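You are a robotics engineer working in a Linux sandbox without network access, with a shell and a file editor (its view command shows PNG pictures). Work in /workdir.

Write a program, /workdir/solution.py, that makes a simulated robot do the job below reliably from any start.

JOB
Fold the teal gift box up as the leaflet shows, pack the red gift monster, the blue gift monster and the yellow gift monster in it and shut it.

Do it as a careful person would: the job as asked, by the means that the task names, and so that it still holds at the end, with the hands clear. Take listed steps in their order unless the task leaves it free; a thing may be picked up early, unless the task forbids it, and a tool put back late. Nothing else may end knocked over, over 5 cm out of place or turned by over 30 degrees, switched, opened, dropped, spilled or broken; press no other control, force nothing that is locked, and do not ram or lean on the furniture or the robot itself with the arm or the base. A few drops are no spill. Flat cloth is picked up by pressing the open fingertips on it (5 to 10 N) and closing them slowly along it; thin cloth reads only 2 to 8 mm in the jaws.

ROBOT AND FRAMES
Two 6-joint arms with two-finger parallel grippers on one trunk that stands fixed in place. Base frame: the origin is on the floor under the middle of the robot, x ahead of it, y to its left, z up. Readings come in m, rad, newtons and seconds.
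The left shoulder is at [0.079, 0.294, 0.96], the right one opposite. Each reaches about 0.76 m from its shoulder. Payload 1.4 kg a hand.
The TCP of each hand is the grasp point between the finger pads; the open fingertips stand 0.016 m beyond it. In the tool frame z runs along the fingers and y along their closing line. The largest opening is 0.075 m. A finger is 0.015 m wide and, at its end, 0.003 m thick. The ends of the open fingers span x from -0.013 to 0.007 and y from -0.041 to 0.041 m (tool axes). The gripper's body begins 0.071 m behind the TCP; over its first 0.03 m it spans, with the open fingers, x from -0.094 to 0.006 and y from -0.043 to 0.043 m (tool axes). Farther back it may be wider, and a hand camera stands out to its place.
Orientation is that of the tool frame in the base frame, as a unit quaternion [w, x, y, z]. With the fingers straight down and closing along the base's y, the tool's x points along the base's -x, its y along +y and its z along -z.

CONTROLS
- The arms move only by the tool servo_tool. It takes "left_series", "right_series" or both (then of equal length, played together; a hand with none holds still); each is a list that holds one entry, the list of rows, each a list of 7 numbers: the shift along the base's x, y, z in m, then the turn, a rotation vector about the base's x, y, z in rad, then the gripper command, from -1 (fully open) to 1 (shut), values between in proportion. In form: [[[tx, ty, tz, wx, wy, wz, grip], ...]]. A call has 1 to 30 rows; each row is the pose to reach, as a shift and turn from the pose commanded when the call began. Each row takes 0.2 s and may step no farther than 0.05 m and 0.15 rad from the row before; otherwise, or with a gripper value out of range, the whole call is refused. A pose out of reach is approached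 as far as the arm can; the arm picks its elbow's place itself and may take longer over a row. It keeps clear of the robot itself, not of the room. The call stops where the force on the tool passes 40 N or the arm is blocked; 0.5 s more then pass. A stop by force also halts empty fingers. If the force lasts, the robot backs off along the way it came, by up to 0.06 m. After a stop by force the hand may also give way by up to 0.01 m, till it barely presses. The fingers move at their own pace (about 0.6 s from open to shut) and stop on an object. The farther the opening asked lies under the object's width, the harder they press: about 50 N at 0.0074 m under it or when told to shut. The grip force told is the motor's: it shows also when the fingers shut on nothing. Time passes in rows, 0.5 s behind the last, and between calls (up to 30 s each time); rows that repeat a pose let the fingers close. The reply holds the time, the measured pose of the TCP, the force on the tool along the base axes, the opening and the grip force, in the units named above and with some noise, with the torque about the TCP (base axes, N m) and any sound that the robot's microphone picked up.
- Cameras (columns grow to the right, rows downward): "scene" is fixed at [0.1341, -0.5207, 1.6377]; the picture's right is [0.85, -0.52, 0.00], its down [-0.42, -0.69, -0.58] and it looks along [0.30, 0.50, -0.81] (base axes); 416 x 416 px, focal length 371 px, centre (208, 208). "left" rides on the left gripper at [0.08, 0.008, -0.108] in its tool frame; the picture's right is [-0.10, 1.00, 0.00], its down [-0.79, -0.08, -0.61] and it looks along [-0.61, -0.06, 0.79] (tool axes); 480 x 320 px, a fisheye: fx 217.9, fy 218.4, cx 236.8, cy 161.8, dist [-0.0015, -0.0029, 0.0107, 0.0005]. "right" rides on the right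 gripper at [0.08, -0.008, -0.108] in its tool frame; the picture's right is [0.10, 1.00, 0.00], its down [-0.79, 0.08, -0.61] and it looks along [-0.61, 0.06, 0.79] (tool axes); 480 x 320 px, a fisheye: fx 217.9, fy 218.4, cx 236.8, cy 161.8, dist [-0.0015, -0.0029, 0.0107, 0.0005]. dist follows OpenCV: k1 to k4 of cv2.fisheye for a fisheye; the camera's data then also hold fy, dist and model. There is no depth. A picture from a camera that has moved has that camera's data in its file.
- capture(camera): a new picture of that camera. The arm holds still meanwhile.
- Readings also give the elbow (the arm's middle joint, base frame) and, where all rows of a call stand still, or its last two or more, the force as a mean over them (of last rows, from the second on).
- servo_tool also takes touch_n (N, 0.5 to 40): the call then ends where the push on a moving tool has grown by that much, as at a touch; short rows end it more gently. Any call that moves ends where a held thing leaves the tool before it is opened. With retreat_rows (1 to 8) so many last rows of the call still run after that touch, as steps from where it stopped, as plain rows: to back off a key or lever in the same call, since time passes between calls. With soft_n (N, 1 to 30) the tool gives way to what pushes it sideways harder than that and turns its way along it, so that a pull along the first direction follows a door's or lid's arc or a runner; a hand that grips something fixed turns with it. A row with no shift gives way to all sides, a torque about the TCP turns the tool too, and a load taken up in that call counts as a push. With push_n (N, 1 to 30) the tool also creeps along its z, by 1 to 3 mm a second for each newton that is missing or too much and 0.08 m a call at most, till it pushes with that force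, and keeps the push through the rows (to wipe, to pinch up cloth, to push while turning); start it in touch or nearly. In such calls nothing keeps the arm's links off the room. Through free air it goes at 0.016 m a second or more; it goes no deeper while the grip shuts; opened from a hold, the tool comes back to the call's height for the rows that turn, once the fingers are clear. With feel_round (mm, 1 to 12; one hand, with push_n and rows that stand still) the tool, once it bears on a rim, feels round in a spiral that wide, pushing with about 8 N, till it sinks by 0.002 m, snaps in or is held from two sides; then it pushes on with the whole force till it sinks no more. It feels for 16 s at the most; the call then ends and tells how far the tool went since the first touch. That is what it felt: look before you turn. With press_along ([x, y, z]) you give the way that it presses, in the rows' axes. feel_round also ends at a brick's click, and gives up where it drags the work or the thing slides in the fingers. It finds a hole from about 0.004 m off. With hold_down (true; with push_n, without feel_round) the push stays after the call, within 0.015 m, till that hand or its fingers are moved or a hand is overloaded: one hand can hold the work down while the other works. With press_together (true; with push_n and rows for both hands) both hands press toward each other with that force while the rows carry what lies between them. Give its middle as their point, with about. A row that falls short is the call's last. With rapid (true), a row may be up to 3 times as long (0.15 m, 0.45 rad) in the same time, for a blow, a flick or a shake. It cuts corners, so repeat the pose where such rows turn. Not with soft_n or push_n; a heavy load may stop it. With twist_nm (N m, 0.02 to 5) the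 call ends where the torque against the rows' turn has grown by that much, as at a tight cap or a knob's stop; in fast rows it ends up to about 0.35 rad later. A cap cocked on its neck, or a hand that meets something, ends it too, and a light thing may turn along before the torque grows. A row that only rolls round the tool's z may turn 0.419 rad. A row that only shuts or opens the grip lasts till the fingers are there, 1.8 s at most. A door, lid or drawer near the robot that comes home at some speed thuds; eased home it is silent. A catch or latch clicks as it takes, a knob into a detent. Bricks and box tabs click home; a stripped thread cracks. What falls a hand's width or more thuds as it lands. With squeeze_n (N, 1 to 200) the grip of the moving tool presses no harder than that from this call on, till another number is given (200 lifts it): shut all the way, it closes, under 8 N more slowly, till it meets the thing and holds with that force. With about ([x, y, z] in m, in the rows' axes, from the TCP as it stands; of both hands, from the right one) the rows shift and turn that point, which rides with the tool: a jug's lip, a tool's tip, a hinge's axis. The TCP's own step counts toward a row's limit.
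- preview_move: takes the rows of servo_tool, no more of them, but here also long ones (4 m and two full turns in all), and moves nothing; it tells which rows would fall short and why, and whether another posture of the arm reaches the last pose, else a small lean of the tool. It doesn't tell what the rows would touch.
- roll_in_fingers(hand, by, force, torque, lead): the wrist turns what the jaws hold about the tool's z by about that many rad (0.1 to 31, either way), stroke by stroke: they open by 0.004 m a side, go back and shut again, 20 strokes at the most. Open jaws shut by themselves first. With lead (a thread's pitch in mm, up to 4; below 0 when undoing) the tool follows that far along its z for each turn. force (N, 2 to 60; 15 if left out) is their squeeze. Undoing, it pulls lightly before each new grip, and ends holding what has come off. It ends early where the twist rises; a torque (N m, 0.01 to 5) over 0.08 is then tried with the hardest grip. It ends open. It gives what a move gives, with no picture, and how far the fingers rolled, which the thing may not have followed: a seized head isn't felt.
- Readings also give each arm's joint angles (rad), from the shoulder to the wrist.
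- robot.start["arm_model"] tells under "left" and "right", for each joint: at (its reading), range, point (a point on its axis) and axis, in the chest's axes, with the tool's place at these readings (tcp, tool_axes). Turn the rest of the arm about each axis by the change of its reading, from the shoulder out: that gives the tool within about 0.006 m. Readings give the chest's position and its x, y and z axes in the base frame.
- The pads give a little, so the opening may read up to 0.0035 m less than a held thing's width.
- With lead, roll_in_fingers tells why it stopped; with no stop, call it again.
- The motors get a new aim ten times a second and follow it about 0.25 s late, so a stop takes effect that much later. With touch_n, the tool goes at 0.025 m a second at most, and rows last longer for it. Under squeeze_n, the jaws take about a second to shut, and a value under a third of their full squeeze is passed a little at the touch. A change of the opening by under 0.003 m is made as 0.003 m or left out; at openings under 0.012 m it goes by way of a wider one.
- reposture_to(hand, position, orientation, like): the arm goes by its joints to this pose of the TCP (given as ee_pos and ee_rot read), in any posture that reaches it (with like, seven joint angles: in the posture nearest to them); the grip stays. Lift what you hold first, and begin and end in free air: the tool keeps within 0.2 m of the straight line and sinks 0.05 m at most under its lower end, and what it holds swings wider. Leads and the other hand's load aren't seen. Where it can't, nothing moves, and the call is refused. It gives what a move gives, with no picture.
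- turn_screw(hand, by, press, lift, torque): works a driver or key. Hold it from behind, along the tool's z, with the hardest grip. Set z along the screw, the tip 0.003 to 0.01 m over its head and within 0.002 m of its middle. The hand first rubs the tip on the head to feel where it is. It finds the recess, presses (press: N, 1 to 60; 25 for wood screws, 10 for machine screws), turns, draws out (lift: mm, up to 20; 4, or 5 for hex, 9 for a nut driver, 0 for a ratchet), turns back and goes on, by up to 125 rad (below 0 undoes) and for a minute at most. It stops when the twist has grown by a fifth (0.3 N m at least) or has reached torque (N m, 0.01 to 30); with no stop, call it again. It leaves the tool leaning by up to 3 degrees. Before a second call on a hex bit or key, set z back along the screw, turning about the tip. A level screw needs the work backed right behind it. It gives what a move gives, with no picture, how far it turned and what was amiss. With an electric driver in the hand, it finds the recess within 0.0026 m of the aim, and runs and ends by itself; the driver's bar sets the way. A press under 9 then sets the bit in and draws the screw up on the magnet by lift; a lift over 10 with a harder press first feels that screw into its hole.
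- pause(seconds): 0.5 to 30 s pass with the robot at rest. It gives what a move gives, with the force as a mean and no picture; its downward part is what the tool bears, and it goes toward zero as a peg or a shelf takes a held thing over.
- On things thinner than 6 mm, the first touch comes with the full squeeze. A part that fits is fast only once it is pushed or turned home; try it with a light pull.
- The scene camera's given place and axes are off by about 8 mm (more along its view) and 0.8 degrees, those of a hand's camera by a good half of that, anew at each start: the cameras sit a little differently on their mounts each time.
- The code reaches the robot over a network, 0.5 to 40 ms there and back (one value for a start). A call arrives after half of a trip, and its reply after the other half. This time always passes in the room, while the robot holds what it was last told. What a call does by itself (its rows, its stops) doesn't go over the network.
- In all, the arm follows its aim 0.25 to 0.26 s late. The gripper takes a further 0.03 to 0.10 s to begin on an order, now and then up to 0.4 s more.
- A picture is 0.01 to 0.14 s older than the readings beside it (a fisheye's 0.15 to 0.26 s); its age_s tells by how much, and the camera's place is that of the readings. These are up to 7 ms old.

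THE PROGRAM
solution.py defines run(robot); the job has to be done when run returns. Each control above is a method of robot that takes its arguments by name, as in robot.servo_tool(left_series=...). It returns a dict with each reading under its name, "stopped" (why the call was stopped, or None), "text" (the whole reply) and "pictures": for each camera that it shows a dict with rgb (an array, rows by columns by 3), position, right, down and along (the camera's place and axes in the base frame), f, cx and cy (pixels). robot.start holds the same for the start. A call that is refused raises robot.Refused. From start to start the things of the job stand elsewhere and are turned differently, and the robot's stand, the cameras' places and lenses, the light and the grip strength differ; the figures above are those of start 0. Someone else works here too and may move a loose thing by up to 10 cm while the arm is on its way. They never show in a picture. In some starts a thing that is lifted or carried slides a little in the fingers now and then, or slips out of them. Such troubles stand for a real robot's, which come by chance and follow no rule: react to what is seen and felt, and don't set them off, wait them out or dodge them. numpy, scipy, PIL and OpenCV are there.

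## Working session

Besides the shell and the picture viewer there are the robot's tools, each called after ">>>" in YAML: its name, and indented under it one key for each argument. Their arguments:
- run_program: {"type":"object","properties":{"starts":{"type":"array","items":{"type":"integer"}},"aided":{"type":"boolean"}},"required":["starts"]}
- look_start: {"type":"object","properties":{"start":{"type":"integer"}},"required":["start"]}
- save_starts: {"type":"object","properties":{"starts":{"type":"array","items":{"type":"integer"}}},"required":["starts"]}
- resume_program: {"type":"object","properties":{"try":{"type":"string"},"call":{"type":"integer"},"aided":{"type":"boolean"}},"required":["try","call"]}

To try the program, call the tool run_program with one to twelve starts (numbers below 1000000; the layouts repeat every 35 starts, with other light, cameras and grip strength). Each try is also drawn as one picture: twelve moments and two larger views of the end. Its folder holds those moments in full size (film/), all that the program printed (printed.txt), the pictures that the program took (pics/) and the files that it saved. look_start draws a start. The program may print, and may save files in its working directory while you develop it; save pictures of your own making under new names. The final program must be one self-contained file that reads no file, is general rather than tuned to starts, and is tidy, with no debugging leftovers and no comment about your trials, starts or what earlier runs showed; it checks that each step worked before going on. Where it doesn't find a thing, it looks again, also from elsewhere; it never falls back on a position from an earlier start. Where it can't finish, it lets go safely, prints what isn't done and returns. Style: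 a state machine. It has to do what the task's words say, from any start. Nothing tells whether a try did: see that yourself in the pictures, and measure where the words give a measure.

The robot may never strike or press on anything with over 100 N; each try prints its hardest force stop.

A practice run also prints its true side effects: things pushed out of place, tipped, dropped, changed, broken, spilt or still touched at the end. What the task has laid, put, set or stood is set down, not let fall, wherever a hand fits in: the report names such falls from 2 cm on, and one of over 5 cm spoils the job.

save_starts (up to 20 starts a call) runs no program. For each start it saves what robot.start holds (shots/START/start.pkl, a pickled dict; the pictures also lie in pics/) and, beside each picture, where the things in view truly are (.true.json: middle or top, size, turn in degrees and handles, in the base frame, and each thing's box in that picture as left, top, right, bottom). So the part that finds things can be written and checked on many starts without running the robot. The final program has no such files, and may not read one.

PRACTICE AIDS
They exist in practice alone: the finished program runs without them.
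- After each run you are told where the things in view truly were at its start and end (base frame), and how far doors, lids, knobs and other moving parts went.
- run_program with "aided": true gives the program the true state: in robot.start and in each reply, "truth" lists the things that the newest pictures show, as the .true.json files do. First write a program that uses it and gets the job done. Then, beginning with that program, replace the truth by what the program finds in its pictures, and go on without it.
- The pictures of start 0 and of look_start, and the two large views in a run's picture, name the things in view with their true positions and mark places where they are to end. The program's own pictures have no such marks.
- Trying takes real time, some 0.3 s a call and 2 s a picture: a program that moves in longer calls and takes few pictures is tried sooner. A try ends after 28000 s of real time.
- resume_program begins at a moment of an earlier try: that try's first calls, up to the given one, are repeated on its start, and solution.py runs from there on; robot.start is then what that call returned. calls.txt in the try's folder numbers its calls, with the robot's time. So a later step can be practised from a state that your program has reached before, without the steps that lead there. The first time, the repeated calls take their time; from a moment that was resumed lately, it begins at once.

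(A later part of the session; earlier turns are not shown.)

```bash
cd /workdir; cat src/f_table.py; cat src/z_dev.py
```

```text
# ---------------------------------------------------------------- the table and what lies on it

CELL = 5
XS, YS = np.arange(100, 1000, CELL), np.arange(-500, 950, CELL)
CELLS = np.stack(np.meshgrid(XS, YS, [TABLE], indexing="ij"), -1)[:, :, 0]
TRAY = np.array([125, 55])    # half its length and width


def beyond_tray(tray, points):
    """How far these points lie outside a tray at this place."""
    out = np.abs((points[..., :2] - tray[:2]) @ rot(z=tray[2])[:2, :2]) - TRAY
    return norm(out.clip(0)) + out.max(-1).clip(None, 0)


class Table:
    """The table's front edge, the wall at its left end, the foot of the leaflet, and the place of the tray."""

    def __init__(self, pictures, box):
        votes, steps = np.zeros(CELLS.shape[:2], np.float32), []
        for picture in pictures:
            uv = picture.project(CELLS)
            bare = at_pixels(picture.bare(), uv)
            votes += bare
            light = np.log(at_pixels(picture.rgb.sum(-1), uv) + 60)
            seen = (bare[3:] & bare[2:-1])[:, np.abs(YS - 100) < 350]
            step = (np.abs(light[2:-1] - light[:-3]) > 0.12)[:, np.abs(YS - 100) < 350]
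            steps.append([(step & seen).sum(1), seen.sum(1)])
        votes = cv2.medianBlur(votes, 3)
        rim = box.rim()
        covered = np.zeros(votes.shape, np.uint8)
        for i in range(len(PANELS)):
            cv2.fillPoly(covered, [np.int32((rim[RIM_PANEL == i, 1::-1] - (YS[0], XS[0])) / CELL + 0.5)], 1)
        free = np.maximum((votes / (0.6 * cv2.dilate(votes, disc(14)) + 1)).clip(0, 1), cv2.dilate(covered, disc(1)))
        self.tray = self.find_tray(free)
        stepped, seen = np.sum(steps, 0)
        edges = XS[1:-2][(stepped > 0.45 * seen + 20) & (XS[1:-2] < rim[:, 0].min() + 15)]
        self.edge = max(edges, default=XS[0])
        self.wall = YS[(free[np.abs(XS - 500) < 100].mean(0) > 0.5) & (YS > 0)].max()
        blocked = (free[:, np.abs(YS - 150) < 200] < 0.5).mean(1) > 0.15
        self.leaflet = min(XS[blocked & (XS > 650)], default=XS[-1])

    @staticmethod
    def find_tray(free):
        """The oblong of the tray's size that is least like the table, with table all round it."""
        patch = np.stack(np.meshgrid(*[np.arange(-32, 33) * CELL] * 2, [TABLE], indexing="ij"), -1)[:, :, 0]
        within = (np.abs(CELLS[..., 0] - 430) < 250) & (np.abs(CELLS[..., 1] + 130) < 280)
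        found = []
        for yaw in np.arange(-90, 90, 3):
            out = beyond_tray((0, 0, yaw), patch)
            inside, around = out < -2, (out > 2) & (out < 22)
            score = cv2.filter2D(free, -1, around / around.sum() - inside / inside.sum()) * within
            found.append((score.max(), *CELLS.reshape(-1, 3)[score.argmax(), :2], yaw))
        score, *place = max(found)
        return np.array(place) if score > 0.25 else None

    def crowding(self, box, places):
        """How much the box's rim lacks in clearance at each of these places."""
        corners = cv2.convexHull(np.float32(box.frame.local(box.rim())[:, :2]))[:, 0]
        corners = np.linspace(corners, np.roll(corners, 1, 0), 200).transpose(1, 0, 2).reshape(-1, 2)
        corners = corners[np.unique(np.cumsum(norm(np.diff(corners, axis=0))) // 30, return_index=True)[1]]
        points = placed(places[..., None, :], np.c_[corners, 0 * corners[:, 0]])
        x, y = points[..., 0], points[..., 1]
        room = (beyond_tray(self.tray, points).min(-1), self.wall - y.max(-1), self.leaflet - x.max(-1), x.min(-1) / 3 - 20, (x.mean(-1) - self.edge) / 3)
        return sum((25 - gap).clip(0) ** 2 for gap in room)

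    def pushes(self, box, goal, shoulders):
        """The first pushes of the best series that bring the flat blank to its goal: each push's number, and its number of steps."""
        places, costs, firsts, found = box.place[None], np.zeros(1), None, []
        for margin in 0, 25, 25, 25, 25:
            ahead = placed(places[:, None, None], PUSHED)
            tips = placed(ahead, CONTACTS[:, None])
            tips[:, :, 0] = placed(places[:, None], LANDINGS)
            x, y, _ = np.moveaxis(tips, -1, 0)
            room = np.min([x - max(225, self.edge + 15), self.leaflet - 50 - x, self.wall - np.interp(x, (250, 550), (200, 95)) - y,
                           beyond_tray(self.tray, tips) - 25], 0)
            able = np.any([np.cumprod(np.minimum(room, 235 - np.abs(norm(tips[..., :2] - at) - 410)) > margin, 2) for at in shoulders], 0)
            toll = np.full(able.shape, 1e9)
            toll[able] = 2 + self.crowding(box, ahead[able]) / 10
            toll[:, :, 0] = 50
            cost = costs[:, None, None] + toll.cumsum(2)
            off = np.c_[placed(ahead, MIDDLE_OF_BLANK).reshape(-1, 3) - placed(goal, MIDDLE_OF_BLANK)]
            off[:, 2] = 2.5 * wrap(off[:, 2])
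            score = cost.ravel() + 3 * norm(off)
            score[::PUSHED.shape[1]] = 1e9
            best = score.argsort()[:5000]
            best = best[np.sort(np.unique(off[best] // 25, axis=0, return_index=True)[1])[:150]]
            node, push, steps = np.unravel_index(best, able.shape)
            firsts = np.c_[push, steps] if firsts is None else firsts[node]
            places, costs = ahead[node, push, steps], cost[node, push, steps]
            found += zip(score[best], *firsts.T)
        self.best = min(found)  # dev
        return list(dict.fromkeys((push, steps) for score, push, steps in sorted(found) if score < 1e8))

    def route(self, box, goal):
        """Places along which the box can be dragged to its goal, turning on the way where there is room."""
        first, last, routes = placed(box.place, MIDDLE_OF_BLANK), placed(goal, MIDDLE_OF_BLANK), []
        vias = [(first + last)[:2] / 2] + [(x, y) for x in range(340, 600, 30) for y in range(100, 480, 40)]
        turn = wrap(last[2] - first[2])
        for a, b in (0, 1), (0.5, 0.5), (0, 0.6), (0.4, 1), (0.2, 0.8):
            knots = np.array([[first, (*via, first[2] + a * turn), (*via, first[2] + b * turn), (*last[:2], first[2] + turn)] for via in vias])
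            places = placed(np.concatenate([np.linspace(knots[:, i], knots[:, i + 1], 9, axis=1)[:, 1:] for i in range(3)], 1), -MIDDLE_OF_BLANK)
            lengths = norm(np.diff(knots, axis=1) * (1, 1, 2)).repeat(8, 1) / 8
            costs = ((self.crowding(box, places) + 30) * lengths).sum(1)
            routes.append((costs.min(), places[costs.argmin()]))
        places = min(routes, key=lambda route: route[0])[1]
        gone = np.r_[0, np.cumsum(norm(np.diff(np.vstack([box.place, places]), axis=0) * (1, 1, 3)) + 1e-6)]
        marks = np.linspace(0, gone[-1], int(gone[-1] / 20) + 3)
        return np.array([np.interp(marks, gone, column) for column in np.vstack([box.place, places]).T]).T

    def holds(self, points):
        x, y = points[..., 0], points[..., 1]
        return (x > self.edge) & (x < self.leaflet - 20) & (y < self.wall) & (y > self.tray[1] - 250)

    def overhang(self, box, panel):
        return self.edge - box.rim()[RIM_PANEL == list(PANELS).index(panel), 0].min()

    def in_the_way(self, hand, joints, margin):
        """Whether an arm comes too near the wall or the leaflet, or passes over the tray's load by less than `margin`."""
        x, y, z = hand.T - [[0], [0], [TABLE]]
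        over_tray = self.tray is not None and np.any(z - margin < np.interp(beyond_tray(self.tray, hand), (-18, 0, 10, 11), (46, 22, 14, -99)))
        return over_tray or max(y.max() + 30, joints[:, 1].max() + 100) > self.wall or np.any(x - 0.25 * z > self.leaflet - 15)


# ---------------------------------------------------------------- development harness
import glob, os, pickle, sys, traceback
np.set_printoptions(precision=3, suppress=True, linewidth=220)
AB = {n: ''.join(w[0] for w in n.split()).upper() if ' ' in n else n.upper() for n in CREASES}


class Tap:
    """Counts and logs calls, and keeps the truth."""
    def __init__(s, robot):
        s.robot = robot; s.Refused = robot.Refused; s.start = robot.start; s.n = 0; s.truth = {}; s.log = []; s.looks = []; s.job = None; s.tag = ''
        s.last = robot.start; s.note(robot.start)
    def note(s, r):
        for t in r.get('truth') or []:
            n = t['name'].replace('teal gift box', '').strip()
            if n == 'gift monster': n += str(sum(k.startswith(n) and v['n'] == s.n for k, v in s.truth.items()))
            s.truth[n] = dict(t, n=s.n)
    def __getattr__(s, name):
        if name.startswith('__'): raise AttributeError(name)
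        def call(**k):
            r = getattr(s.robot, name)(**k); s.n += 1; s.note(r)
            if 'left_ee_pos' in r: s.last = r
            odd = {x: r[x] for x in r if not x.startswith(('left_', 'right_', 'chest', 'left joints', 'right joints')) and x not in ('stopped', 'text', 'time', 'pictures', 'truth', 'taken', 'stops so far')}
            if r['stopped'] or odd: print('   ODD', s.n, str(r['stopped'] or odd)[:150])
            arms = {a.name: dict(goal=a.goal.copy(), sent=a.sent_q.copy(), offset=a.offset.copy(), reach=a.reach.copy(), push=a.push.copy(), sense=a.sense.copy()) for a in s.job.arms} if s.job else {}
            s.log.append(dict(n=s.n, call=name, tag=s.tag, r={x: v for x, v in s.last.items() if x not in ('pictures', 'truth', 'arm_model')}, pics=r.get('pictures'), truth=dict(s.truth), arms=arms))
            return r
        return call
    def box(s):
        t = s.truth['']
        return Box(t['centre'][0] * 1000, t['centre'][1] * 1000, t['yaw'], {n: s.truth[n]['now'] for n in CREASES if n in s.truth})
    def state(s):
        if '' not in s.truth: return ''
        b = s.truth['']
        return f"box {np.round(np.array(b['centre'])*1000).astype(int)} {b['yaw']:.0f} t{b['tilt']}{'' if b['n']==s.n else '?'} " + ' '.join(f"{AB[n]}={s.truth[n]['now']:.0f}{'' if s.truth[n]['n']==s.n else '?'}" for n in CREASES if n in s.truth and abs(s.truth[n]['now']) > 1.6)


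def rep(job, tag, *arms, F=None):
    t = job.robot; F = F or job.box.frame; out = []
    for a in arms:
        f = a.force(a.sent_q - a.q - a.sense * a.friction(a.q))
        r = lambda v: ' '.join(f'{x:.0f}' for x in v)
        out.append(f"{a.name[0].upper()} tip({r(F.local(a.pose()((0,0,16))))}) err({r(-a.error() @ F.R)}) F({r(f @ F.R)}) g{a.opening:.1f}")
    print(f'{t.n:3d} {tag}:', ' '.join(out), '|', t.state())


def note(job, tag, box, pictures):
    t = job.robot
    t.looks.append(dict(n=t.n, tag=tag, box=(box.place, box.angles), before=(job.box.place, job.box.angles), hoped=(job.hoped.place, job.hoped.angles), loose=set(job.loose),
                        cams=[(p.eye.name, p.camera.R, p.camera.p) for p in pictures]))
    if tag == 'calibrated':
        for e in job.eyes: print('   ', np.round(e.error * np.repeat([1e3, 1, 1e3], [6, 3, 3]), 1))
        print('    chi', [[round(p.chi) for p in ps] for b, ps in job.sightings])
    if '' not in t.truth: return print(f'{t.n:3d} {tag.upper()}', box.place, round(getattr(box, 'right', 0)), round(getattr(box, 'wrong', 0)), ' '.join(f'{AB[n]}={a:.0f}' for n, a in box.angles.items() if abs(a) > 3))
    T = t.box()
    bad = ' '.join(f"{AB[n]}:{box.angles[n]:.0f}/{T.angles[n]:.0f}" for n in CREASES if n in t.truth and t.truth[n]['n'] > t.n - 3 and abs(box.angles[n] - T.angles[n]) > 4)
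    print(f'{t.n:3d} {tag.upper()}', np.round(wrap(box.place - T.place), 1), round(getattr(box, 'right', 0)), round(getattr(box, 'wrong', 0)), bad, '|', t.state() if tag == 'look' else '')


def note_monsters(job):
    t = job.robot
    if job.box.angles['lid flap'] < 30: return
    M = [np.array(v['centre']) * 1000 for k, v in t.truth.items() if k.startswith('gift monster') and v['n'] > t.n - 2]
    print(f'{t.n:3d} MON', *[f'{c[0]}{job.box.frame.local(p)[:2].round().astype(int).tolist()}' for c, p in job.monsters.items()], sorted(job.packed), '|', *[t.box().frame.local(m).round().astype(int).tolist() for m in M])


def run(robot):
    import time
    sys.stdout = open('out.txt', 'w', buffering=1); t0 = time.time()
    tap = Tap(robot); st = int(os.getcwd().split('start')[-1].split('_')[0])
    if robot.start.get('time', 0) > 0:
        best = None
        for f in sorted(glob.glob(f'/workdir/runs/*start{st}/ck_*.pkl')):
            d = abs(float(f.split('_')[-1][:-4]) - robot.start['time'])
            if best is None or d <= best[0] + 1e-6: best = d, f
        print('resume', best)
        job, state, tap.n, truth = load_obj(best[1]); tap.truth = truth | tap.truth; job.robot = tap
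        state = NEXT or state
    else:
        job, state = Job(tap), ("survey",)
    tap.job = job; job.st = st; tries = {}
    try:
        while state[0] != 'done' and state[0] not in STOP:
            key = tap.tag = ' '.join(str(x) for x in state); tries[key] = tries.get(key, 0) + 1
            if state[0] != 'inspect':
                print(f'== {key} after call {tap.n} t={tap.last.get("time")}')
                if tries[key] > TRIES + 7 * (state[0] in ('push', 'drag')): break
            try:
                state = job.step(*state)
            except Halt as e:
                print('   HALT', tap.n, e)
                if state[0] == 'inspect': break
                job.back_off(); state = 'inspect',
            if not job.sightings or KEEP:
                job.robot = None; save_obj((job, state, tap.n, tap.truth), f'ck_{tap.n}_{tap.last["time"]:.2f}.pkl'); job.robot = tap
        print(f'== END {state} after call {tap.n} t={tap.last.get("time")} real={time.time() - t0:.0f} cpu={time.process_time():.0f}', tap.state())
    except Exception:
        print(traceback.format_exc()[-700:]); print(tap.n, tap.state())
    finally:
        pickle.dump(tap.log, open('log.pkl', 'wb')); pickle.dump(tap.looks, open('looks.pkl', 'wb'))


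TRIES, KEEP, STOP, NEXT = 2, False, (), None


class _P(pickle.Pickler):
    def persistent_id(s, o): return o.__name__ if isinstance(o, type) and globals().get(o.__name__) is o and o.__name__ != 'Rotation' else None
class _U(pickle.Unpickler):
    def persistent_load(s, n): return globals()[n]
def save_obj(o, f):
    with open(f, 'wb') as h: _P(h).dump(o)
def load_obj(f): return _U(open(f, 'rb')).load()
```

```bash
cd /workdir; sed -n 1,345p src/g_job.py
```

```text
# ---------------------------------------------------------------- the job


def rest(most):
    """The angle to which a crease springs back from the most that it was bent."""
    return max(0.0, 0.61 * most - 10)


def crease(B, name, s):
    """A frame on the crease of a panel that hangs on the flat part of the box, with the panel toward s times x."""
    _, (x, y), out, _ = PANELS[name]
    return B.sub(rot(z=np.degrees(np.arctan2(s * out[1], s * out[0]))), (x, y + 12 * ("wing" in name), MID))


def swung(s, angle, r, off=0):
    """In a crease's frame, the place r from the crease and off behind the panel."""
    return s * (r * cos(angle) + off * sin(angle)), 0, r * sin(angle) - off * cos(angle)


# Where the box usually stands for each step.
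FOR_SIDES, FOR_FRONT, FOR_WINGS, FOR_LID = np.array([(412.0, 125, -83), (412, 125, -83), (340, 120, -90), (400, 50, 0)])
STAGES = {step: place for place, steps in ((FOR_SIDES, "raise_sides press_side fold_ear"), (FOR_FRONT, "tip_forward front_wall seat"),
                                           (FOR_WINGS, "raise_wing press_wing"), (FOR_LID, "back_wall lid_flap pack shut")) for step in steps.split()}
WHY = []  # dev


SPOTS = np.array([(-40, 32, 0), (36, 32, 0), (-40, -22, 0), (36, -22, 0)])    # for the monsters, clear of the wings and the flap


class Job(Seer):
    """The state machine. Each state is a method; "inspect" follows every one that names no other, and checks its work."""

    def __init__(self, robot):
        super().__init__(robot)
        self.stage, self.goal, self.leeway, self.lean, self.latched = None, None, 0, 0, False

    def hands(self, name):
        """This hand and the other."""
        return self.arms[::1 if name == "left" else -1]

    def step(self, state, *about):
        return getattr(self, state)(*about) or ("inspect",)

    def rep(self, tag, *arms, **k):
        self.robot and rep(self, tag, *arms, **k)

    def note(self, *a):
        note(self, *a)

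    def note_monsters(self):
        note_monsters(self)

    def back_off(self):
        """Lets go and draws both hands back along their fingers, then up."""
        for arm in self.arms:
            arm.relax()
        for back, up in (0, 0), (40, 15), (20, 90):
            paths = {}
            for arm in self.arms:
                tool = arm.pose(arm.goal)
                way = Way(WORLD, tool((0, 0, 16 - back)) + (0, 0, up), tool.R, max(arm.gap, 50 * (arm.opening > 1)), slack=30, stay=2 * (not up))
                if tool.p[2] < TABLE + 190 and arm.can([way]):
                    paths[arm] = way
            if paths:
                self.move(paths)

    def todo(self):
        """The first step that is not done."""
        angles, hands = self.box.angles, ("left", "right")
        if not self.latched:
            steps = [(("raise_sides",), min(angles["left side"], angles["right side"]) < 25)]
            steps += [(("press_side", hand), angles[hand + " side"] < 76) for hand in hands]
            steps += [(("fold_ear", hand, end), angles[f"{hand} {end} ear"] < 78) for hand in hands for end in ("front", "back")]
            steps += [(("tip_forward",), angles["front wall"] < 14), (("front_wall",), angles["front wall"] < 80), (("seat",), True)]
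        elif angles["back wall"] < 22:
            steps = [((step, hand), angles[hand + " lid wing"] < enough) for hand in hands for step, enough in (("raise_wing", 25), ("press_wing", 85))]
            steps += [(("back_wall",), True)]
        else:
            steps = [(("lid_flap",), angles["lid flap"] < 40)] + [(("pack", colour), colour not in self.packed) for colour in COLOURS]
            steps += [(("shut",), angles["back wall"] + angles["lid"] < 174), (("done",), True)]
        return next(step for step, open_yet in steps if open_yet)

    def rehearse(self, step):
        """A twin that has been through this step, with the hands as upright as their reach allows; or None."""
        if self.table.overhang(self.box, "front wall" if step[0] == "tip_forward" else "base") > 45 * ("wing" in step[0]):
            return None
        for lean in 0, 0.5, 1:
            twin = self.twin()
            twin.lean = lean
            try:
                twin.step(*step)
                twin.box = twin.hoped
                twin.to_lookout(self.LOOKOUTS[0])
                return twin
            except Halt as e:
                WHY.append((step, str(e)))

    def workable(self, place):
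        """Whether the steps of this stage can be done with the box at that place."""
        twin, stage = self.twin(), STAGES[self.todo()[0]]
        twin.box = twin.hoped = self.box.moved(place)
        while twin and STAGES.get(twin.todo()[0]) is stage:
            twin = twin.rehearse(twin.todo())
        return bool(twin)

    def best_place(self):
        """The workable place with room round it that is nearest to the usual one for this stage."""
        shifts = np.array(list(product(range(-60, 91, 15), range(-40, 161, 15), range(-20, 41, 10))))
        places = STAGES[self.todo()[0]] + shifts
        costs = norm(shifts * (1, 0.7, 1.5)) + self.table.crowding(self.box, places)
        for place in places[costs.argsort()[:400]]:
            if all(self.workable(place + off) for off in ((6, 6, 0), (-6, -6, 0))):
                return place
        raise Halt("there is no room to go on")

    def inspect(self):
        """Looks at the box and chooses the next step; the box is moved first if it lies badly for that."""
        self.look()
        step = self.todo()
        if step[0] == "done":
            return step
        if STAGES[step[0]] is not self.stage:
            self.stage, self.goal, self.leeway = STAGES[step[0]], self.best_place(), 33
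        off = self.box.place - self.goal
        if np.hypot(norm(off[:2]), 3 * wrap(off[2])) < self.leeway:
            twin = self.rehearse(step)
            if twin:
                self.lean, self.leeway = twin.lean, max(self.leeway, 55)
                return ("study",) if self.sightings else step
            self.goal = self.best_place()
        self.leeway += 2
        return ("push",) if self.box.angles["left side"] < 25 else ("drag",)

    # ------------------------------------------------------------ getting to know the table

    def survey(self):
        L, R = self.arms
        if not self.sightings:
            self.sight_blank([eye.picture(self.robot.start, self.arms) for eye in self.eyes])
        for left, right in (((5, 10, -70, 240, 0), (-10, 10, 70, 240, 0)), ((30, 5, 0, 210), (-35, 10, 0, 210)),
                            ((10, 40, 55, 190), (-30, 35, -55, 200)), ((40, 25, -40, 170), (-45, 5, 20, 200))):
            middle = np.clip(self.box.frame((0, 60, 0)), (380, 80, 0), (500, 250, TABLE))
            aside = np.interp(right[0], (-30, -10), (middle[1] - 110, -130))
            self.move({L: self.gaze(L, middle + (0, 50, 0), *left), R: self.gaze(R, np.r_[middle[0], aside, TABLE], *right)}, hold=3)
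            self.sight_blank(self.capture(L, R, scene=True))
        if len(self.sightings) < 3:
            return "survey",
        calibrate(self.eyes, self.sightings)
        self.box = self.hoped = self.sightings[-1][0]
        self.table = Table([picture for _, pictures in self.sightings for picture in pictures], self.box)
        L.table = R.table = self.table
        print("table", vars(self.table))  # dev
        if self.table.tray is None:
            return "survey",

    def study(self):
        """Calibrates the hands on the flat blank, in postures like those of the work."""
        L, R = self.arms
        for left, right in (((50, 15, 0, 130), (-50, 15, 0, 130)), ((15, 0, -85, 150), (-15, 5, 70, 150)), ((10, -10, 10, 130), (-15, 0, -20, 130)),
                            ((15, 35, 60, 150), (-25, 35, -50, 150)), ((60, 30, -15, 150), (-60, 25, 15, 150))):
            with suppress(Halt):
                self.move({arm: self.gaze(arm, self.box.frame((110 * arm.side, 20, 0)), *view) for arm, view in ((L, left), (R, right))}, hold=3)
                self.sight_blank(self.capture(L, R))
        calibrate(self.eyes, self.sightings)
        self.note("calibrated", self.sightings[-1][0], [])
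        self.box = self.hoped = self.sightings[-1][0]
        self.sightings = []

    # ------------------------------------------------------------ moving the box

    @staticmethod
    def park(arm):
        """Where this hand is out of the other one's way."""
        return Way(WORLD, (330, 50 - 330 * arm.side, 940), aim(yaw=-90), step=46)

    def push(self):
        """A fingertip on the table pushes the flat blank toward its goal."""
        def tip(arm, at, high=0, **k):
            x, y = at[:2] - arm.shoulder
            R = aim(0, np.interp(np.hypot(x, y), (250, 330, 430, 540, 610), (-20, -8, 0, 20, 40)), 0, np.degrees(np.arctan2(y, x)) - 90)
            return Way(WORLD, (*at[:2], TABLE + high), R, 0, slack=15, **k)

        def ways(arm, push, steps, level=0):
            down, places = placed(self.box.place, LANDINGS[push]), placed(self.box.place, PUSHED[push, :steps + 1])
            tips = placed(places, CONTACTS[push])
            along = unit(np.diff([down, *tips], axis=0) * (1, 1, 0))
            return ([tip(arm, down, 70), tip(arm, down, 20, step=25), tip(arm, down, step=6), tip(arm, down, push=(0, 0, -2.5), rows=2)]
                    + [tip(arm, at, level, push=3 * way - (0, 0, 2.5), step=18) for at, way in zip(tips, along)]
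                    + [tip(arm, tips[-1], level, rows=3), tip(arm, tips[-1] - 5 * along[-1], 15), tip(arm, tips[-1], 80)])
        pushes = self.table.pushes(self.box, self.goal, [arm.shoulder for arm in self.arms])
        arm, push, steps = self.first_able(ways, ((arm, *push) for push in pushes[:40] for arm in self.arms))
        self.move({other: self.park(other) for other in self.arms if other is not arm})
        self.ready({arm: ways(arm, push, steps)[0]})
        self.expect(place=placed(self.box.place, PUSHED[push, steps]))
        self.move({arm: ways(arm, push, steps)[1:4]})
        self.rep(f"down {CONTACTS[push]} {PUSHED[push, steps].round()} -> {self.hoped.place.round()} goal {self.goal}", arm)
        path = ways(arm, push, steps, arm.pose()((0, 0, 16))[2] - TABLE)
        self.move({arm: path[4:-3]})
        self.rep("pushed", arm)
        self.move({arm: path[-3:]})

    @staticmethod
    def first_able(ways, choices):
        """The first of the choices, each led by an arm, whose ways that arm can go."""
        for choice in choices:
            if choice[0].can(ways(*choice)):
                return choice
        raise Halt("neither hand can get at it")

    def drag(self):
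        """A hand takes a side wall from above and drags the box toward its goal."""
        def ways(arm, s, pitch, roll, share, slack=1):
            name = "left side" if s < 0 else "right side"
            wall, angle = self.box.frame.inverse() @ self.box.panel(name), self.box.angles[name]

            def grip(place, out=0, **k):
                return Way(on_table(*place), wall((s * (89 + 25 + out), 0, MID)), aim(-s * (90 - angle), pitch, roll), slack=slack, **k)
            places = route[:max(2, int(len(route) * share))] + self.box.place - route[0]
            return ([grip(places[0], 65, gap=36), grip(places[0], step=15), grip(places[0], gap=0, stay=2)] + [grip(place) for place in places[1:]]
                    + [grip(places[-1], stay=1), grip(places[-1], gap=36, stay=2), grip(places[-1], 70)])
        route = self.table.route(self.box, self.goal)
        choice = self.first_able(ways, ((arm, s, pitch, roll, share) for share in (1, 0.6, 0.3) for pitch in (0, 15, -15, 30)
                                        for arm in self.arms for s in (arm.side, -arm.side) for roll in (0, 180)))
        arm, share = choice[0], choice[-1]
        self.move({other: self.park(other) for other in self.arms if other is not arm})
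        self.ready({arm: ways(*choice)[0]})
        self.expect(place=route[max(2, int(len(route) * share)) - 1])
        path = ways(*choice, slack=10)
        self.move({arm: path[1:3]})
        self.rep(f"taken {choice[1:]} -> {self.hoped.place.round()}", arm)
        self.gripped(arm)
        self.move({arm: path[3:-2]}, laden=True)
        self.settle(arm, within=6, tries=1)
        self.rep("dragged", arm)
        self.move({arm: path[-2:]})

    # ------------------------------------------------------------ sides and ears

    def scoop(self):
        """The left hand gets the flat blank's edge between its fingers. One pad lifts the edge by its corner, while
        the right hand holds the blank; it then turns so that its other corner goes under."""
        L, R = self.arms
        B, holder, corner = self.box.frame, aim(-30, 12), (-6, 0, 16)

        def pad(at, tilt, pitch, yaw, push=0, down=0, **k):
            return Way(B, at, aim(tilt, pitch, 0, yaw), OPEN, 1, (push, 0, -down), corner, **k)
        B = self.ready({L: pad((-152, 6, 30), 5, -4, -8), R: Way(B, (120, 0, 30), holder, 0)})
        self.move({R: [Way(B, (120, 6, 3), holder, step=6), Way(B, (120, 6, 3), holder, push=(0, 0, -18), rows=3)],
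                   L: [pad((-150, 6, 0), 5, -4, -8, 0, 1, step=6, stay=2), pad((-138, 6, 0), 5, -4, -8, 7, 2, rows=4)]})
        self.rep("push", L, R)
        c = B.local(L.pose()((-6, OPEN / 2, 16))) + (0, 0, 21)
        for way in [pad(c, 5, -4, -8, 7, rows=6), pad(c, 5, 35, -8, 7, turn=5), pad(c, 15, 35, 4, 6, turn=5), pad(c, 32, 35, 4, 4.3, turn=5), pad(c, 49, 35, 2, 3, turn=5),
                    pad(c + (10, 0, -3), 57, 29, 0, 1, turn=5), pad(c + (22, 0, -6), 64, 15, 0, turn=5)]:
            self.move({L: way})
            self.rep(f"scoop {B.local(L.pose()((-6, OPEN / 2, 16))).round()}", L)
        self.move({L: Way(L.pose(L.goal), (0, 0, 16), EYE, 0, rows=4)}, hold=2)
        self.rep("grip", L)
        self.gripped(L)
        self.move({R: [Way(B, (120, 6, 10), holder, rows=3), Way(B, (190, 0, 110), aim(-45, 15), OPEN)]})
        self.move({L: Way(B, (-106, 0, 50), aim(64, 15), step=15)}, laden=True)

    def raise_sides(self):
        """The left hand lifts the blank by one side, the right hand takes the other, and both bend them up."""
        L, R = self.arms
        slant, bent = {L: 15, R: 25 + 15 * self.lean}, self.box.angles["left side"]

        def on_side(arm, angle, high=0, r=0, **k):
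            r = r + 20 + 3 * arm.side
            return Way(self.box.frame, (arm.side * (89 + r * cos(angle)), 0, high + MID + r * sin(angle)), aim(-arm.side * (90 - angle), slant[arm]), **k)
        if bent < 25:
            self.scoop()
            bent = 0
        else:
            self.ready({L: on_side(L, bent, r=70, gap=30)})
            self.move({L: [on_side(L, bent, step=15), on_side(L, bent, gap=0, stay=2)]})
            self.gripped(L)
        B, under = self.box.frame, aim(-64, slant[R])
        self.expect({"left side": 46, "right side": 46})
        self.move({L: on_side(L, bent + 10, 130, step=15), R: Way(B, (170, 0, 63), under, OPEN, -1)}, laden=True)
        self.move({R: Way(B, (108, 0, 33), under, OPEN, -1, step=15)})
        self.rep("under", L, R)
        self.move({L: on_side(L, bent + 18, 45, step=12), R: on_side(R, 26, 45, finger=-1, step=4)})
        self.rep("level", L, R)
        self.move({L: on_side(L, bent + 26, 45, rows=4), R: on_side(R, 26, 45, gap=0, finger=-1, rows=5)}, hold=2)
        self.rep("grip", L, R)
        first = {L: bent + 26, R: 26}
        self.move({arm: [on_side(arm, first[arm] + (96 - first[arm]) * k, 45 * min(1, 1.6 * (1 - k))) for k in np.linspace(0.1, 1, 10)] for arm in self.arms})
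        self.rep("both", L, R)
        self.move({arm: [on_side(arm, angle) for angle in np.linspace(89, 55, 5)] + [on_side(arm, 52, gap=30, rows=2), on_side(arm, 52, r=55)] for arm in self.arms})

    @staticmethod
    def gripped(arm, least=1):
        if arm.opening < least:
            raise Halt(f"the {arm.name} hand is empty")

    def hover(self, at, R):
        return Way(self.box.frame, (*at, CARD + 65), R, 0)

    def hold(self, at, R, force=12):
        B, at = self.box.frame, np.array([*at, CARD])
        return [Way(B, at + (0, 0, 22), R, step=25), Way(B, at, R, step=6), Way(B, at, R, push=(0, 0, -force), rows=3)]

    @staticmethod
    def let_go(arm):
        f = arm.pose(arm.goal)
        return [Way(WORLD, f((0, 0, 16)), f.R, rows=2), Way(WORLD, f((0, 0, 16)) + (0, 0, 75), f.R)]

    def insist(self, arm, way, along, beyond=0):
        """Pushes ever harder along this direction, till the hand is so far beyond the way-point."""
        for more in 0.5, 0.6, 0.8, 1:
            if self.robot and -arm.error() @ along < beyond:
                way.push = way.push + more * along
                self.move({arm: way}, hold=1)
                self.rep("insisted", arm)

    def press_side(self, hand):
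        arm, other = self.hands(hand)
        s, name, r, top = arm.side, hand + " side", 37, 160
        start, spot = self.box.angles[name], ((-s * 25, 0), aim(s * 35, 15 + 20 * self.lean * (s < 0)))

        def at(angle, r=r, off=0, force=0, **k):
            B, push = self.box.frame, force * np.array([-s * sin(angle), 0, cos(angle)]) - (0, 0, force / 4)
            return Way(B, B.local(self.box.panel(name, angle)((s * (89 + r), 0, -off))), aim(-s * 48, 15 + 15 * self.lean * (s > 0)), 30, -s, push, **k)
        B = self.ready({other: self.hover(*spot), arm: at(start, 80, 10)})
        self.expect({name: 86, hand + " front ear": -35, hand + " back ear": -35})
        self.move({other: self.hold(*spot), arm: at(start, r, 8, step=15)})
        self.rep("ready", arm, other)
        self.move({arm: [at(a, force=min(5 + (a - 60) / 40, 0.15 * (a - start))) for a in np.linspace(start, 135, 10)]})
        self.rep("135", arm)
        force = 7
        for _ in range(5):
            self.move({arm: at(top, force=force, rows=2)})
            x, _, z = B.local(arm.pose()((0, -s * arm.opening / 2, 16)))
            angle = np.degrees(np.arctan2(z - MID - 2.5, s * x - 89)) % 360
            self.rep(f"top {angle:.0f}", arm)
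            if angle > top - 2:
                break
            force += min(4, 0.8 + 0.2 * (top - angle))
        self.move({arm: [at(a, force=max(0, a - 90) / 12) for a in np.linspace(145, 82, 7)] + [at(78, 80, 10)], other: []})
        self.move({other: self.let_go(other)})

    def fold_ear(self, hand, which):
        arm, other = self.hands(hand)
```

```bash
cd /workdir; sed -n 346,700p src/g_job.py
```

```text
        s, end, side, ear = arm.side, -1 if which == "front" else 1, hand + " side", f"{hand} {which} ear"
        tilt, pitch = {(-1, -1): (10, 8), (-1, 1): (15, 8 + 8 * self.lean), (1, -1): (12 + 14 * self.lean, 8), (1, 1): (22 + 6 * self.lean, 33 + 10 * self.lean)}[s, end]
        start, flank, spot = self.box.angles[side], -26 if end < 0 else 7, ((-s * 25, 0), aim(s * 35, 15 + 20 * self.lean * (s < 0)))

        def at(angle, lean, gap, off=0, high=0, force=0, near=0, **k):
            B, F = self.box.frame, self.box.bent({side: lean}).panel(ear, angle)
            t = np.interp(angle, (25, 65, 140, 175), (38, 35, 35, 38) if end < 0 else (40, 35, 35, 38))
            gap = min(gap, t * sin(max(90, angle)) + np.interp(angle, (115, 150, 175), (26, 7, 0)))
            p = F((s * (89 + 46), end * (71 + t), -8 * max(0, cos(angle))))
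            push = force * 44 / t * F.R[:, 2] @ B.R * (angle < 100, 1, 0)
            ways = [Way(B, B.local(p) + (s * off, -end * near, high), aim(-s * tilt, a), gap, s, push, (flank, 0, -4), **k)
                    for a in np.arange(min(pitch, angle / 7.5) if end < 0 else pitch, -20, -2)]
            return next((way for way in ways if not meets_trunk(way.tool(), 8)), ways[-1])
        out = 14 - 58 * sin(min(0, self.box.angles[ear]))
        B = self.ready({other: self.hover(*spot), arm: at(0, start, 30, out, 50, near=18)})
        self.expect({ear: 92})
        self.move({other: self.hold(*spot), arm: at(0, start, 30, out, near=18, step=20, stay=1)})
        self.rep("beside", arm)
        lean = 75 if end < 0 else 83
        self.move({arm: [at(0, start, 30, 20, force=0.4, near=11, step=12), at(0, 89, 30, force=0.9, near=5, step=12), at(15, 89, 30, force=1.3),
                         at(30, 87, 35, force=1.4), at(45, 85, 42, force=1.4), at(60, lean + 4, 56, force=1.4)]})
        self.rep("begun", arm)
        sweep = [at(a, lean, 70, force=1 + a / 140) for a in (75, 90, 105, 120, 135)]
        self.move({arm: sweep})
        self.rep("swept", arm)
        self.insist(arm, sweep[-1], -end * B.R[:, 1], 3)
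        shut = at(175, 88 - tilt, 2, rows=2)
        self.move({arm: [at(150, lean, 26, force=2.2), at(163, 88 - tilt, 15, force=2.4), shut]}, hold=2)
        self.rep("pinched", arm)

        def outside(x, gap, high=0, **k):
            return Way(B, (s * x, B.local(shut.at)[1], 48 + high), B.R.T @ shut.R, gap, -s, point=(flank, 0, -4), **k)
        self.move({arm: [outside(93, 20), outside(91, OPEN, rows=4, stay=1), outside(100, OPEN, 10), outside(105, OPEN, 50)]})
        self.move({other: self.let_go(other)})

    # ------------------------------------------------------------ front wall

    def take_wall(self, arm, grip):
        """Grips a standing wall from above; gives the box's frame."""
        B = self.ready({arm: grip(self.box.frame, 65, gap=36)})
        self.move({arm: [grip(B, step=15), grip(B, gap=0, stay=2)]})
        self.rep("taken", arm)
        self.gripped(arm)
        return B

    def tip_forward(self):
        """Tips the box over its front crease, so that the front wall stays up a little."""
        L = self.left

        def grip(F, high=0, angle=0, **k):
            way = Way(F.turned(rot(x=angle), np.array([0, -74, 0])), (-55, 71, 22 + high), aim(0, 0, -90), **k)
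            way.push = np.array([0, 0, -min(3.0, angle / 5)])
            return way
        B = self.take_wall(L, grip)
        self.expect({"front wall": 20})
        self.move({L: [grip(B, 0, a, turn=5) for a in np.linspace(0, 54, 11)[1:]]}, laden=True)
        self.rep("tipped", L)
        self.move({L: [grip(B, 0, a) for a in np.linspace(54, 0, 8)[1:]] + [grip(B, gap=36, stay=2), grip(B, 70)]})

    def front_wall(self):
        L, R = self.arms
        start, spot = self.box.angles["front wall"], ((25, 35), aim(-38, 15 + 12 * self.lean, 40))

        def inner(wall, top, fold, y):
            return self.box.frame.local(self.box.bent({"front wall": wall, "wall top": top, "inner wall": fold}).panel("inner wall")((-10, y, 0)))

        def lift(wall, force, gap=OPEN, off=(0, 0, 0), step=12, **k):
            at = inner(wall, 2 * force, 2 * force, -176) + (0, 0, -np.interp(wall, (20, 30), (14, 20))) + off
            return Way(self.box.frame, at, aim(15, 0, -90), gap, -1, (0, force, 0), step=step, **k)

        def over(wall, top, fold, gap, push=(0, 0), off=(0, 0, 0), step=10, **k):
            total = wall + top + fold
            edge = inner(wall, top, fold, -176) + (0, -5, -11)
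            face = inner(wall, top, fold, -166) + (0, np.interp(total, (150, 210), (-2.5, 0)), 0)
            at = edge + (face - edge) * np.clip((total - 85) / 30, 0, 1) + off
            return Way(self.box.frame, at, aim(15, 0, -90), gap, 1, (0, *push), step=step, **k)
        B = self.ready({R: self.hover(*spot), L: lift(start, 0, off=(0, -7, 80), step=40)})
        self.expect({"front wall": 90, "wall top": 80, "inner wall": 100})
        self.move({R: self.hold(*spot), L: lift(start, 0, off=(0, -7, 0), step=15)})
        self.rep("ready", L, R)
        self.move({L: [lift(start, 0.5, off=(0, 2, 0), stay=1), lift(30, 1), lift(40, 1.1), lift(50, 1.3), lift(60, 1.5), lift(72, 1.7, 60),
                       lift(85, 2, 45), lift(90, 3, 45, stay=1)]})
        self.rep("first", L)
        self.move({L: [lift(70, 1.2, 40), lift(55, 0.5, 40), lift(42, 0, 40, (0, -10, 0)), lift(42, 0, 40, (0, -10, 40), stay=1),
                       over(40, 0, 0, 0, off=(0, -10, 30), stay=1), over(40, 0, 0, 0, off=(0, -10, -3), step=15)]})
        self.rep("second", L)
        self.move({L: [over(41, 0, 0, 0, (0.6, 0), (0, 2, -3), stay=1), over(50, 2, 1, 0, (0.9, 0), (0, 1, -2)), over(60, 3, 2, 0, (1.2, 0)),
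                       over(76, 4, 4, 15, (1.7, 0)), over(90, 8, 7, 40, (3.2, -1))]})
        self.rep("upright", L)
        self.move({L: [over(91, 18, 13, 55, (5, -3)), over(91, 36, 12, 70, (4, -3.6)), over(91, 55, 11, 75, (2.8, -4))]})
        self.rep("up", L)
        self.move({L: [over(90, 75, 10, 75, (1.5, -4.5)), over(89, 88, 14, 75, (0.5, -6.3))]})
        self.rep("level", L)
        self.move({L: [over(85, 90, 32, 75, (-0.8, -7.2)), over(78, 90, 52, 65, (-1.5, -6.3))]})
        self.rep("over", L)
        self.move({L: [over(82, 90, 62, 40, (-1, -5), rows=2), over(88, 90, 75, 22, (0, -3), rows=2)]})
        self.rep("down", L)

        def pinch(gap, down=0, z=14, **k):
            return Way(B, (-10, -70.5, z), aim(15, 0, -90), gap, push=(0, 0, -down), **k)
        for gap, down in (12, 3), (4, 6), (7.5, 10), (11, 10), (15, 5):
            self.move({L: pinch(gap, down, rows=2)}, hold=2)
            self.rep(f"pinched {gap} {down}", L)
        self.move({L: [pinch(40, stay=2), pinch(40, z=80)]})
        self.move({R: self.let_go(R)})

    def seat(self):
        """Presses the top of the front wall down, till its tabs click."""
        L = self.left

        def at(z, down=0, **k):
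            return Way(self.box.frame, (-20, -69.5, z), aim(15, 5), 0, push=(0, 0, -down), **k)
        self.ready({L: at(100)})
        self.expect({"front wall": 90, "wall top": 82, "inner wall": 97})
        self.move({L: at(65, stay=1)})
        for down in 5, 10, 16:
            self.move({L: at(54, down, step=6, rows=2)}, hold=1)
            self.rep(f"press {down}", L)
            if self.clicks > 1:
                break
        self.move({L: [at(54, rows=3), at(100)]})
        self.latched = self.clicks > 0 or not self.robot

    # ------------------------------------------------------------ wings, back wall and flap

    def raise_wing(self, hand):
        """The other hand tips the box, so that this one can take the wing by its edge and bend it up."""
        arm, other = self.hands(hand)
        s, name, tip, first, top = arm.side, hand + " lid wing", 14, 30, 92
        slant, B = 23 + 9 * s + 14 * self.lean, self.box.frame

        def grip(F, high=0, **k):
            return Way(F, (-s * 89.5, 15, 26 + high), aim(0, (10 + 20 * self.lean) * (s < 0)), **k)

        def tipped(angle):
            return B.turned(rot(x=angle), np.array([0, -74, 0]))

        def edge(tip, angle, r=22, **k):
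            return Way(crease(tipped(tip), name, s), swung(s, angle, r), aim(-s * (90 - angle), slant), **k)

        def under(out, low, **k):
            return Way(crease(tipped(tip), name, s), (s * out, 0, -low), aim(-s * (90 - first), slant), OPEN, -s, **k)
        self.move({arm: edge(tip, 55, 150, gap=60)})
        B = self.take_wall(other, grip)
        self.expect({name: rest(top)})
        self.move({other: grip(tipped(tip), step=10, stay=1)}, laden=True)
        self.rep("tipped", other)
        self.move({arm: [under(75, 26, stay=1), under(22, 32, step=15, stay=1), edge(tip, first, gap=0, finger=-s, rows=5, stay=2)]})
        self.rep("edge", arm)
        self.gripped(arm)
        path = [(tip * max(0, 1 - (a - first) / 48), a) for a in np.linspace(first, top, 8)[1:]]
        self.move({arm: [edge(*p, turn=12) for p in path], other: [grip(tipped(p[0])) for p in path]})
        self.rep("up", arm, other)
        free = 71
        self.move({arm: [edge(0, a) for a in np.linspace(top, free + 5, 4)[1:]] + [edge(0, free, gap=60, rows=3, stay=1), edge(0, free, 80)]})
        self.move({other: [grip(B, gap=36, stay=2), grip(B, 60)]})

    def press_wing(self, hand):
        arm, other = self.hands(hand)
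        s, name, r = arm.side, hand + " lid wing", 33
        start, spot = self.box.angles[name], ((-s * 25, 195), aim(s * (26 - 4 * s + 12 * self.lean * (s < 0)), 12 - 4 * s + 16 * self.lean))

        def at(angle, r=r, off=0, force=0, **k):
            push = force * np.array([-s * sin(angle), 0, cos(angle)]) - (0, 0, force / 4)
            return Way(crease(self.box.frame, name, s), swung(s, angle, r, off), aim(-s * np.interp(angle, (60, 120), (48, 38)), 15 + 5 * s + 15 * self.lean), 30, -s, push, **k)
        self.ready({other: self.hover(*spot), arm: at(start, 80, 10)})
        self.expect({name: 94})
        self.move({other: self.hold(*spot, 8), arm: at(start, r + 5, 6, step=15)})
        self.rep("ready", arm)
        self.move({arm: [at(a, force=min(4.5 + (a - 60) / 50, 0.14 * (a - start))) for a in np.linspace(start, 135, 10)]})
        self.rep("135", arm)
        self.move({arm: [at(150, force=6.5), at(165, force=7.5), at(174, force=11, rows=3)]}, hold=1)
        self.rep("top", arm)
        self.move({arm: [at(a, force=max(0, a - 100) / 14) for a in np.linspace(165, 90, 7)] + [at(80, 90, 10)]})
        self.move({other: self.let_go(other)})

    def back_wall(self):
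        """The left hand rolls the box over onto its back wall."""
        L, R = self.arms

        def grip(F, high=0, angle=0, **k):
            way = Way(F.turned(rot(x=-angle), np.array([0, 74, 0])), (0, -70, 24 + high), aim(0, 38, 0, -90), **k)
            way.push = np.array([0, 0, -min(2.5, angle / 10)])
            return way
        self.move({R: self.park(R)})
        B = self.take_wall(L, grip)
        self.expect({"back wall": 30})
        self.move({L: [grip(B, 0, a) for a in np.linspace(0, 90, 15)[1:]]}, hold=1, laden=True)
        self.rep("rolled", L)
        self.move({L: [grip(B, 0, a) for a in np.linspace(90, 0, 13)[1:]] + [grip(B, gap=40, stay=2), grip(B, 110)]})

    def lid_flap(self):
        L, wall, top = self.left, self.box.angles["back wall"], 120

        def edge(lid, angle, r=22, along=-10, **k):
            hinge = crease(self.box.frame.turned(rot(x=lid), np.array([0, 74, MID])), "lid flap", -1)
            return Way(hinge, np.add(swung(-1, angle, r), (0, along, 0)), aim(90 - angle, 35), turn=12, **k)
        B = self.ready({L: [Way(self.box.frame, (-120, 150, 220), aim(30, 35, 0, -90), OPEN), edge(wall, 10, 30, -120)]})
        self.expect({"lid flap": rest(top)})
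        self.move({L: edge(wall, 8, step=20, stay=1)})
        self.rep("around", L)
        self.move({L: edge(wall, 5, gap=0, rows=4, stay=2)})
        self.rep("edge", L)
        self.gripped(L)
        self.move({L: [edge(wall + (25 - wall) * k, 5 + (top - 5) * k) for k in np.linspace(0, 1, 15)[1:]]}, hold=1)
        self.rep("flap in", L)
        free = rest(top) + 11
        self.move({L: [edge(25 + (wall - 25) * k, top + (free - top) * k) for k in np.linspace(0, 1, 6)[1:]]
                   + [edge(wall, free, gap=60, rows=3, stay=1), edge(wall, free, 70, -30), Way(B, (-100, 240, 210), aim(50, 35, 0, -90))]})

    # ------------------------------------------------------------ packing and shutting

    def find(self, colour):
        """Looks for a monster: where it was last seen, then on the tray and round it."""
        R, tray = self.right, np.r_[self.table.tray[:2], TABLE]
        targets = [self.monsters.pop(colour, tray), tray, self.box.frame.p, *(tray + (x, y, 0) for y in (100, -80, 300) for x in (-110, 110))]
        for target, view in product(targets, ((0, 8, 0, 230), (-20, 20, 50, 230))):
            with suppress(Halt):
                self.move({R: self.gaze(R, target, *view)}, hold=3)
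                self.spot_monsters(self.capture(R))
            if colour in self.monsters:
                return self.monsters[colour]
        raise Halt(f"the {colour} monster is not to be seen")

    def pack(self, colour):
        """The right hand carries a monster into the box, which the left hand's camera watches."""
        L, R = self.arms
        others = np.array([at for name, at in self.monsters.items() if name != colour] + [(0, 0, 0)])
        spot = max(SPOTS, key=lambda spot: min(44, norm((self.box.frame(spot) - others)[:, :2]).min()))

        def take(high, yaw, lean, **k):
            return Way(WORLD, self.monsters[colour] + (0, 0, 3 + high), aim(0, lean, 0, yaw), point=(-3, 0, 6), margin=-100, **k)

        def put(high, lean, **k):
            return Way(self.box.frame, spot + (0, 0, 21 + high), aim(0, lean, 0, -12), point=(-3, 0, 6), **k)

        def ways(arm, yaw, lean):
            return [take(75, yaw, lean, gap=OPEN, slack=2), take(0, yaw, lean, slack=2), take(80, yaw, lean), put(80, lean), put(0, lean, slack=2)]

        def bother(yaw):
            """How near the open fingers would be to other things, and how far the hand would turn."""
            fingers = on_table(*at[:2], yaw)([(44, 0, 0), (-44, 0, 0), (44, 30, 0), (-44, 30, 0)])[:, None]
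            room = min(norm((fingers - self.box.rim())[..., :2]).min(), norm((fingers - others)[..., :2]).min() - 24)
            return 10 * max(0, 12 - room) + abs(wrap(yaw - radial + 90)) + abs(wrap(4 * (yaw - self.table.tray[2]))) / 3
        self.move({L: self.gaze(L, self.box.frame((0, 40, 20)), 45, 10, far=250)})
        if not self.robot:
            self.packed = self.packed | {colour}
            return self.move({R: [put(80, 25), put(0, 25, slack=2), put(80, 25)]})
        at = self.find(colour)
        if colour in self.packed:
            return None
        radial = np.degrees(np.arctan2(*(at[:2] - R.shoulder)[::-1]))
        yaws = sorted(self.table.tray[2] + np.arange(0, 360, 22.5), key=bother)
        _, yaw, lean = self.first_able(ways, product([R], yaws, (25, 35, 15, 45)))
        self.expect()
        self.move({R: take(75, yaw, lean, gap=OPEN)}, hold=3)
        del self.monsters[colour]
        self.spot_monsters(self.capture(R))
        if colour not in self.monsters or norm(self.monsters[colour] - at) > 20:
            raise Halt(f"the {colour} monster is not where it was")
        self.move({R: take(30, yaw, lean, stay=1)})
        self.settle(R)
        self.move({R: [take(0, yaw, lean, step=10), take(0, yaw, lean, gap=26, stay=4)]})
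        self.rep("taken", R)
        self.gripped(R, 26.6)
        self.move({R: [take(80, yaw, lean, step=25), put(80, lean)]}, hold=2, laden=True)
        self.rep("carried", R)
        self.gripped(R, 26.6)
        self.locate(self.capture(L))
        self.move({R: [put(80, lean), put(42, lean, step=20, stay=1)]}, laden=True)
        self.settle(R)
        self.move({R: put(0, lean, step=10, stay=1)})
        self.rep("put", R)
        self.move({R: [put(0, lean, gap=56, stay=2), put(90, lean, step=25)]})
        del self.monsters[colour]

    def on_lid(self, wall, lid, d=122, off=0, force=0, drag=0, **k):
        """The left fingertips on the outside of the lid, d from its crease."""
        B, F = self.box.frame, self.box.bent({"back wall": wall, "lid": lid}).panel("lid")
        R = aim(np.interp(wall + lid, (40, 90, 160), (82, 60, 35)), np.interp(wall + lid, (40, 120), (38, 20)), 0, -90)
        return Way(B, B.local(F((0, 123 + d, -off))), R, 0, push=B.R.T @ F.R @ (0, -drag, force), **k)

    def astride(self, lid, d, gap, force, ahead=0, **k):
        """The left hand's front fingertip on the lid, d from its crease, and the other behind the back wall."""
        B, F = self.box.frame, self.box.bent({"back wall": 90, "lid": lid}).panel("lid")
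        tilt = np.interp(lid, (0, 35, 50, 60, 70, 80, 90), (60, 43, 43, 42, 38, 33, 25))
        R = aim(tilt, np.interp(lid, (0, 30), (27, 20)), 0, -90)
        return Way(B, B.local(F((0, 123 + d, 0))), R, gap, -1, B.R.T @ F.R @ (0, 0, force) - (0, ahead, 0), **k)

    def shut(self):
        L, R = self.arms
        start = self.box.angles["back wall"]

        def weigh(back=0, high=0, force=0, **k):
            return Way(self.box.frame, (82, -20 - back, 51 + high), aim(-66, 5, 0, -90), 0, push=(0, 0, -force), **k)

        def behind(high):
            first = self.on_lid(start, 0, 118, 20)
            return Way(WORLD, first.at + self.box.frame.R @ (-30, 36, high), first.R, 0)
        B = self.ready({L: behind(110), R: weigh(0, 60)})
        self.expect({"back wall": 88, "lid": 95, "lid flap": 85})
        self.move({L: [behind(0), behind(0), behind(0), self.on_lid(start, 0, 118, 20, step=20)], R: [weigh(0, 20, stay=1), weigh(step=8), weigh(force=11, rows=3)]})
        self.rep("ready", L, R)
        self.move({L: [self.on_lid(a, 0, d, force=f, drag=0.8 * f) for a, d, f in (
            (start, 118, 0), (38, 114, 0.2), (46, 108, 0.4), (54, 100, 0.6), (62, 90, 0.9), (70, 80, 1.2), (77, 70, 1.5), (84, 62, 1.8), (90, 56, 2.2))]})
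        self.rep("upright", L, R)
        self.move({L: [self.astride(a, 54, 2 * a, 3.5) for a in range(5, 36, 5)]})
        self.rep("leaning", L, R)
        self.move({L: [self.astride(a, 54, 70, 3.2) for a in (42, 47)]})
        self.rep("low", L, R)
        self.move({R: [weigh(rows=3), weigh(15, 6, step=10), weigh(100, 15)]})
        self.rep("free", L, R)

        def steer(y, z, tilt, force=0, **k):
            return Way(B, (5, y, z), aim(tilt, 15, 0, -90), 0, push=(0, force, 0), **k)

        def press(lid, force, ahead=0, **k):
            return self.astride(lid, 54, 70, force, ahead, **k)
        self.move({R: steer(-125, 80, -10, stay=1), L: press(60, 3, rows=3)})
        self.rep("before", L, R)
        self.move({R: [steer(-100, 80, -8, step=12), steer(-90, 76, -8, 0.5), steer(-83, 70, -10, 1.5), steer(-76, 65, -14, 2.6),
                       steer(-69, 61, -20, 3.7), steer(-62, 59, -27, 4.5)],
                   L: [press(60, 3, rows=4), press(61, 3, 1.5, rows=2), press(63, 3.6, 3, rows=2)]})
        self.rep("bent", L, R)
        self.move({R: steer(-62, 59, -27, 4.5, rows=3), L: press(71, 8, 3, rows=3)})
        self.rep("near", L, R)
        self.move({R: steer(-63, 59, -33, 4.5, rows=3), L: press(78, 11, 3, rows=3)})
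        self.rep("in", L, R)
        self.move({R: steer(-110, 70, -33, rows=4), L: press(80, 8, 0, rows=4)})
        self.rep("off", L, R)
        self.move({L: press(90, 10, rows=3)}, hold=1)
        self.rep("pressed", L)
        self.move({L: [press(90, 0, rows=3), Way(B, (0, 80, 150), aim(25, 20, 0, -90), OPEN)]})
```

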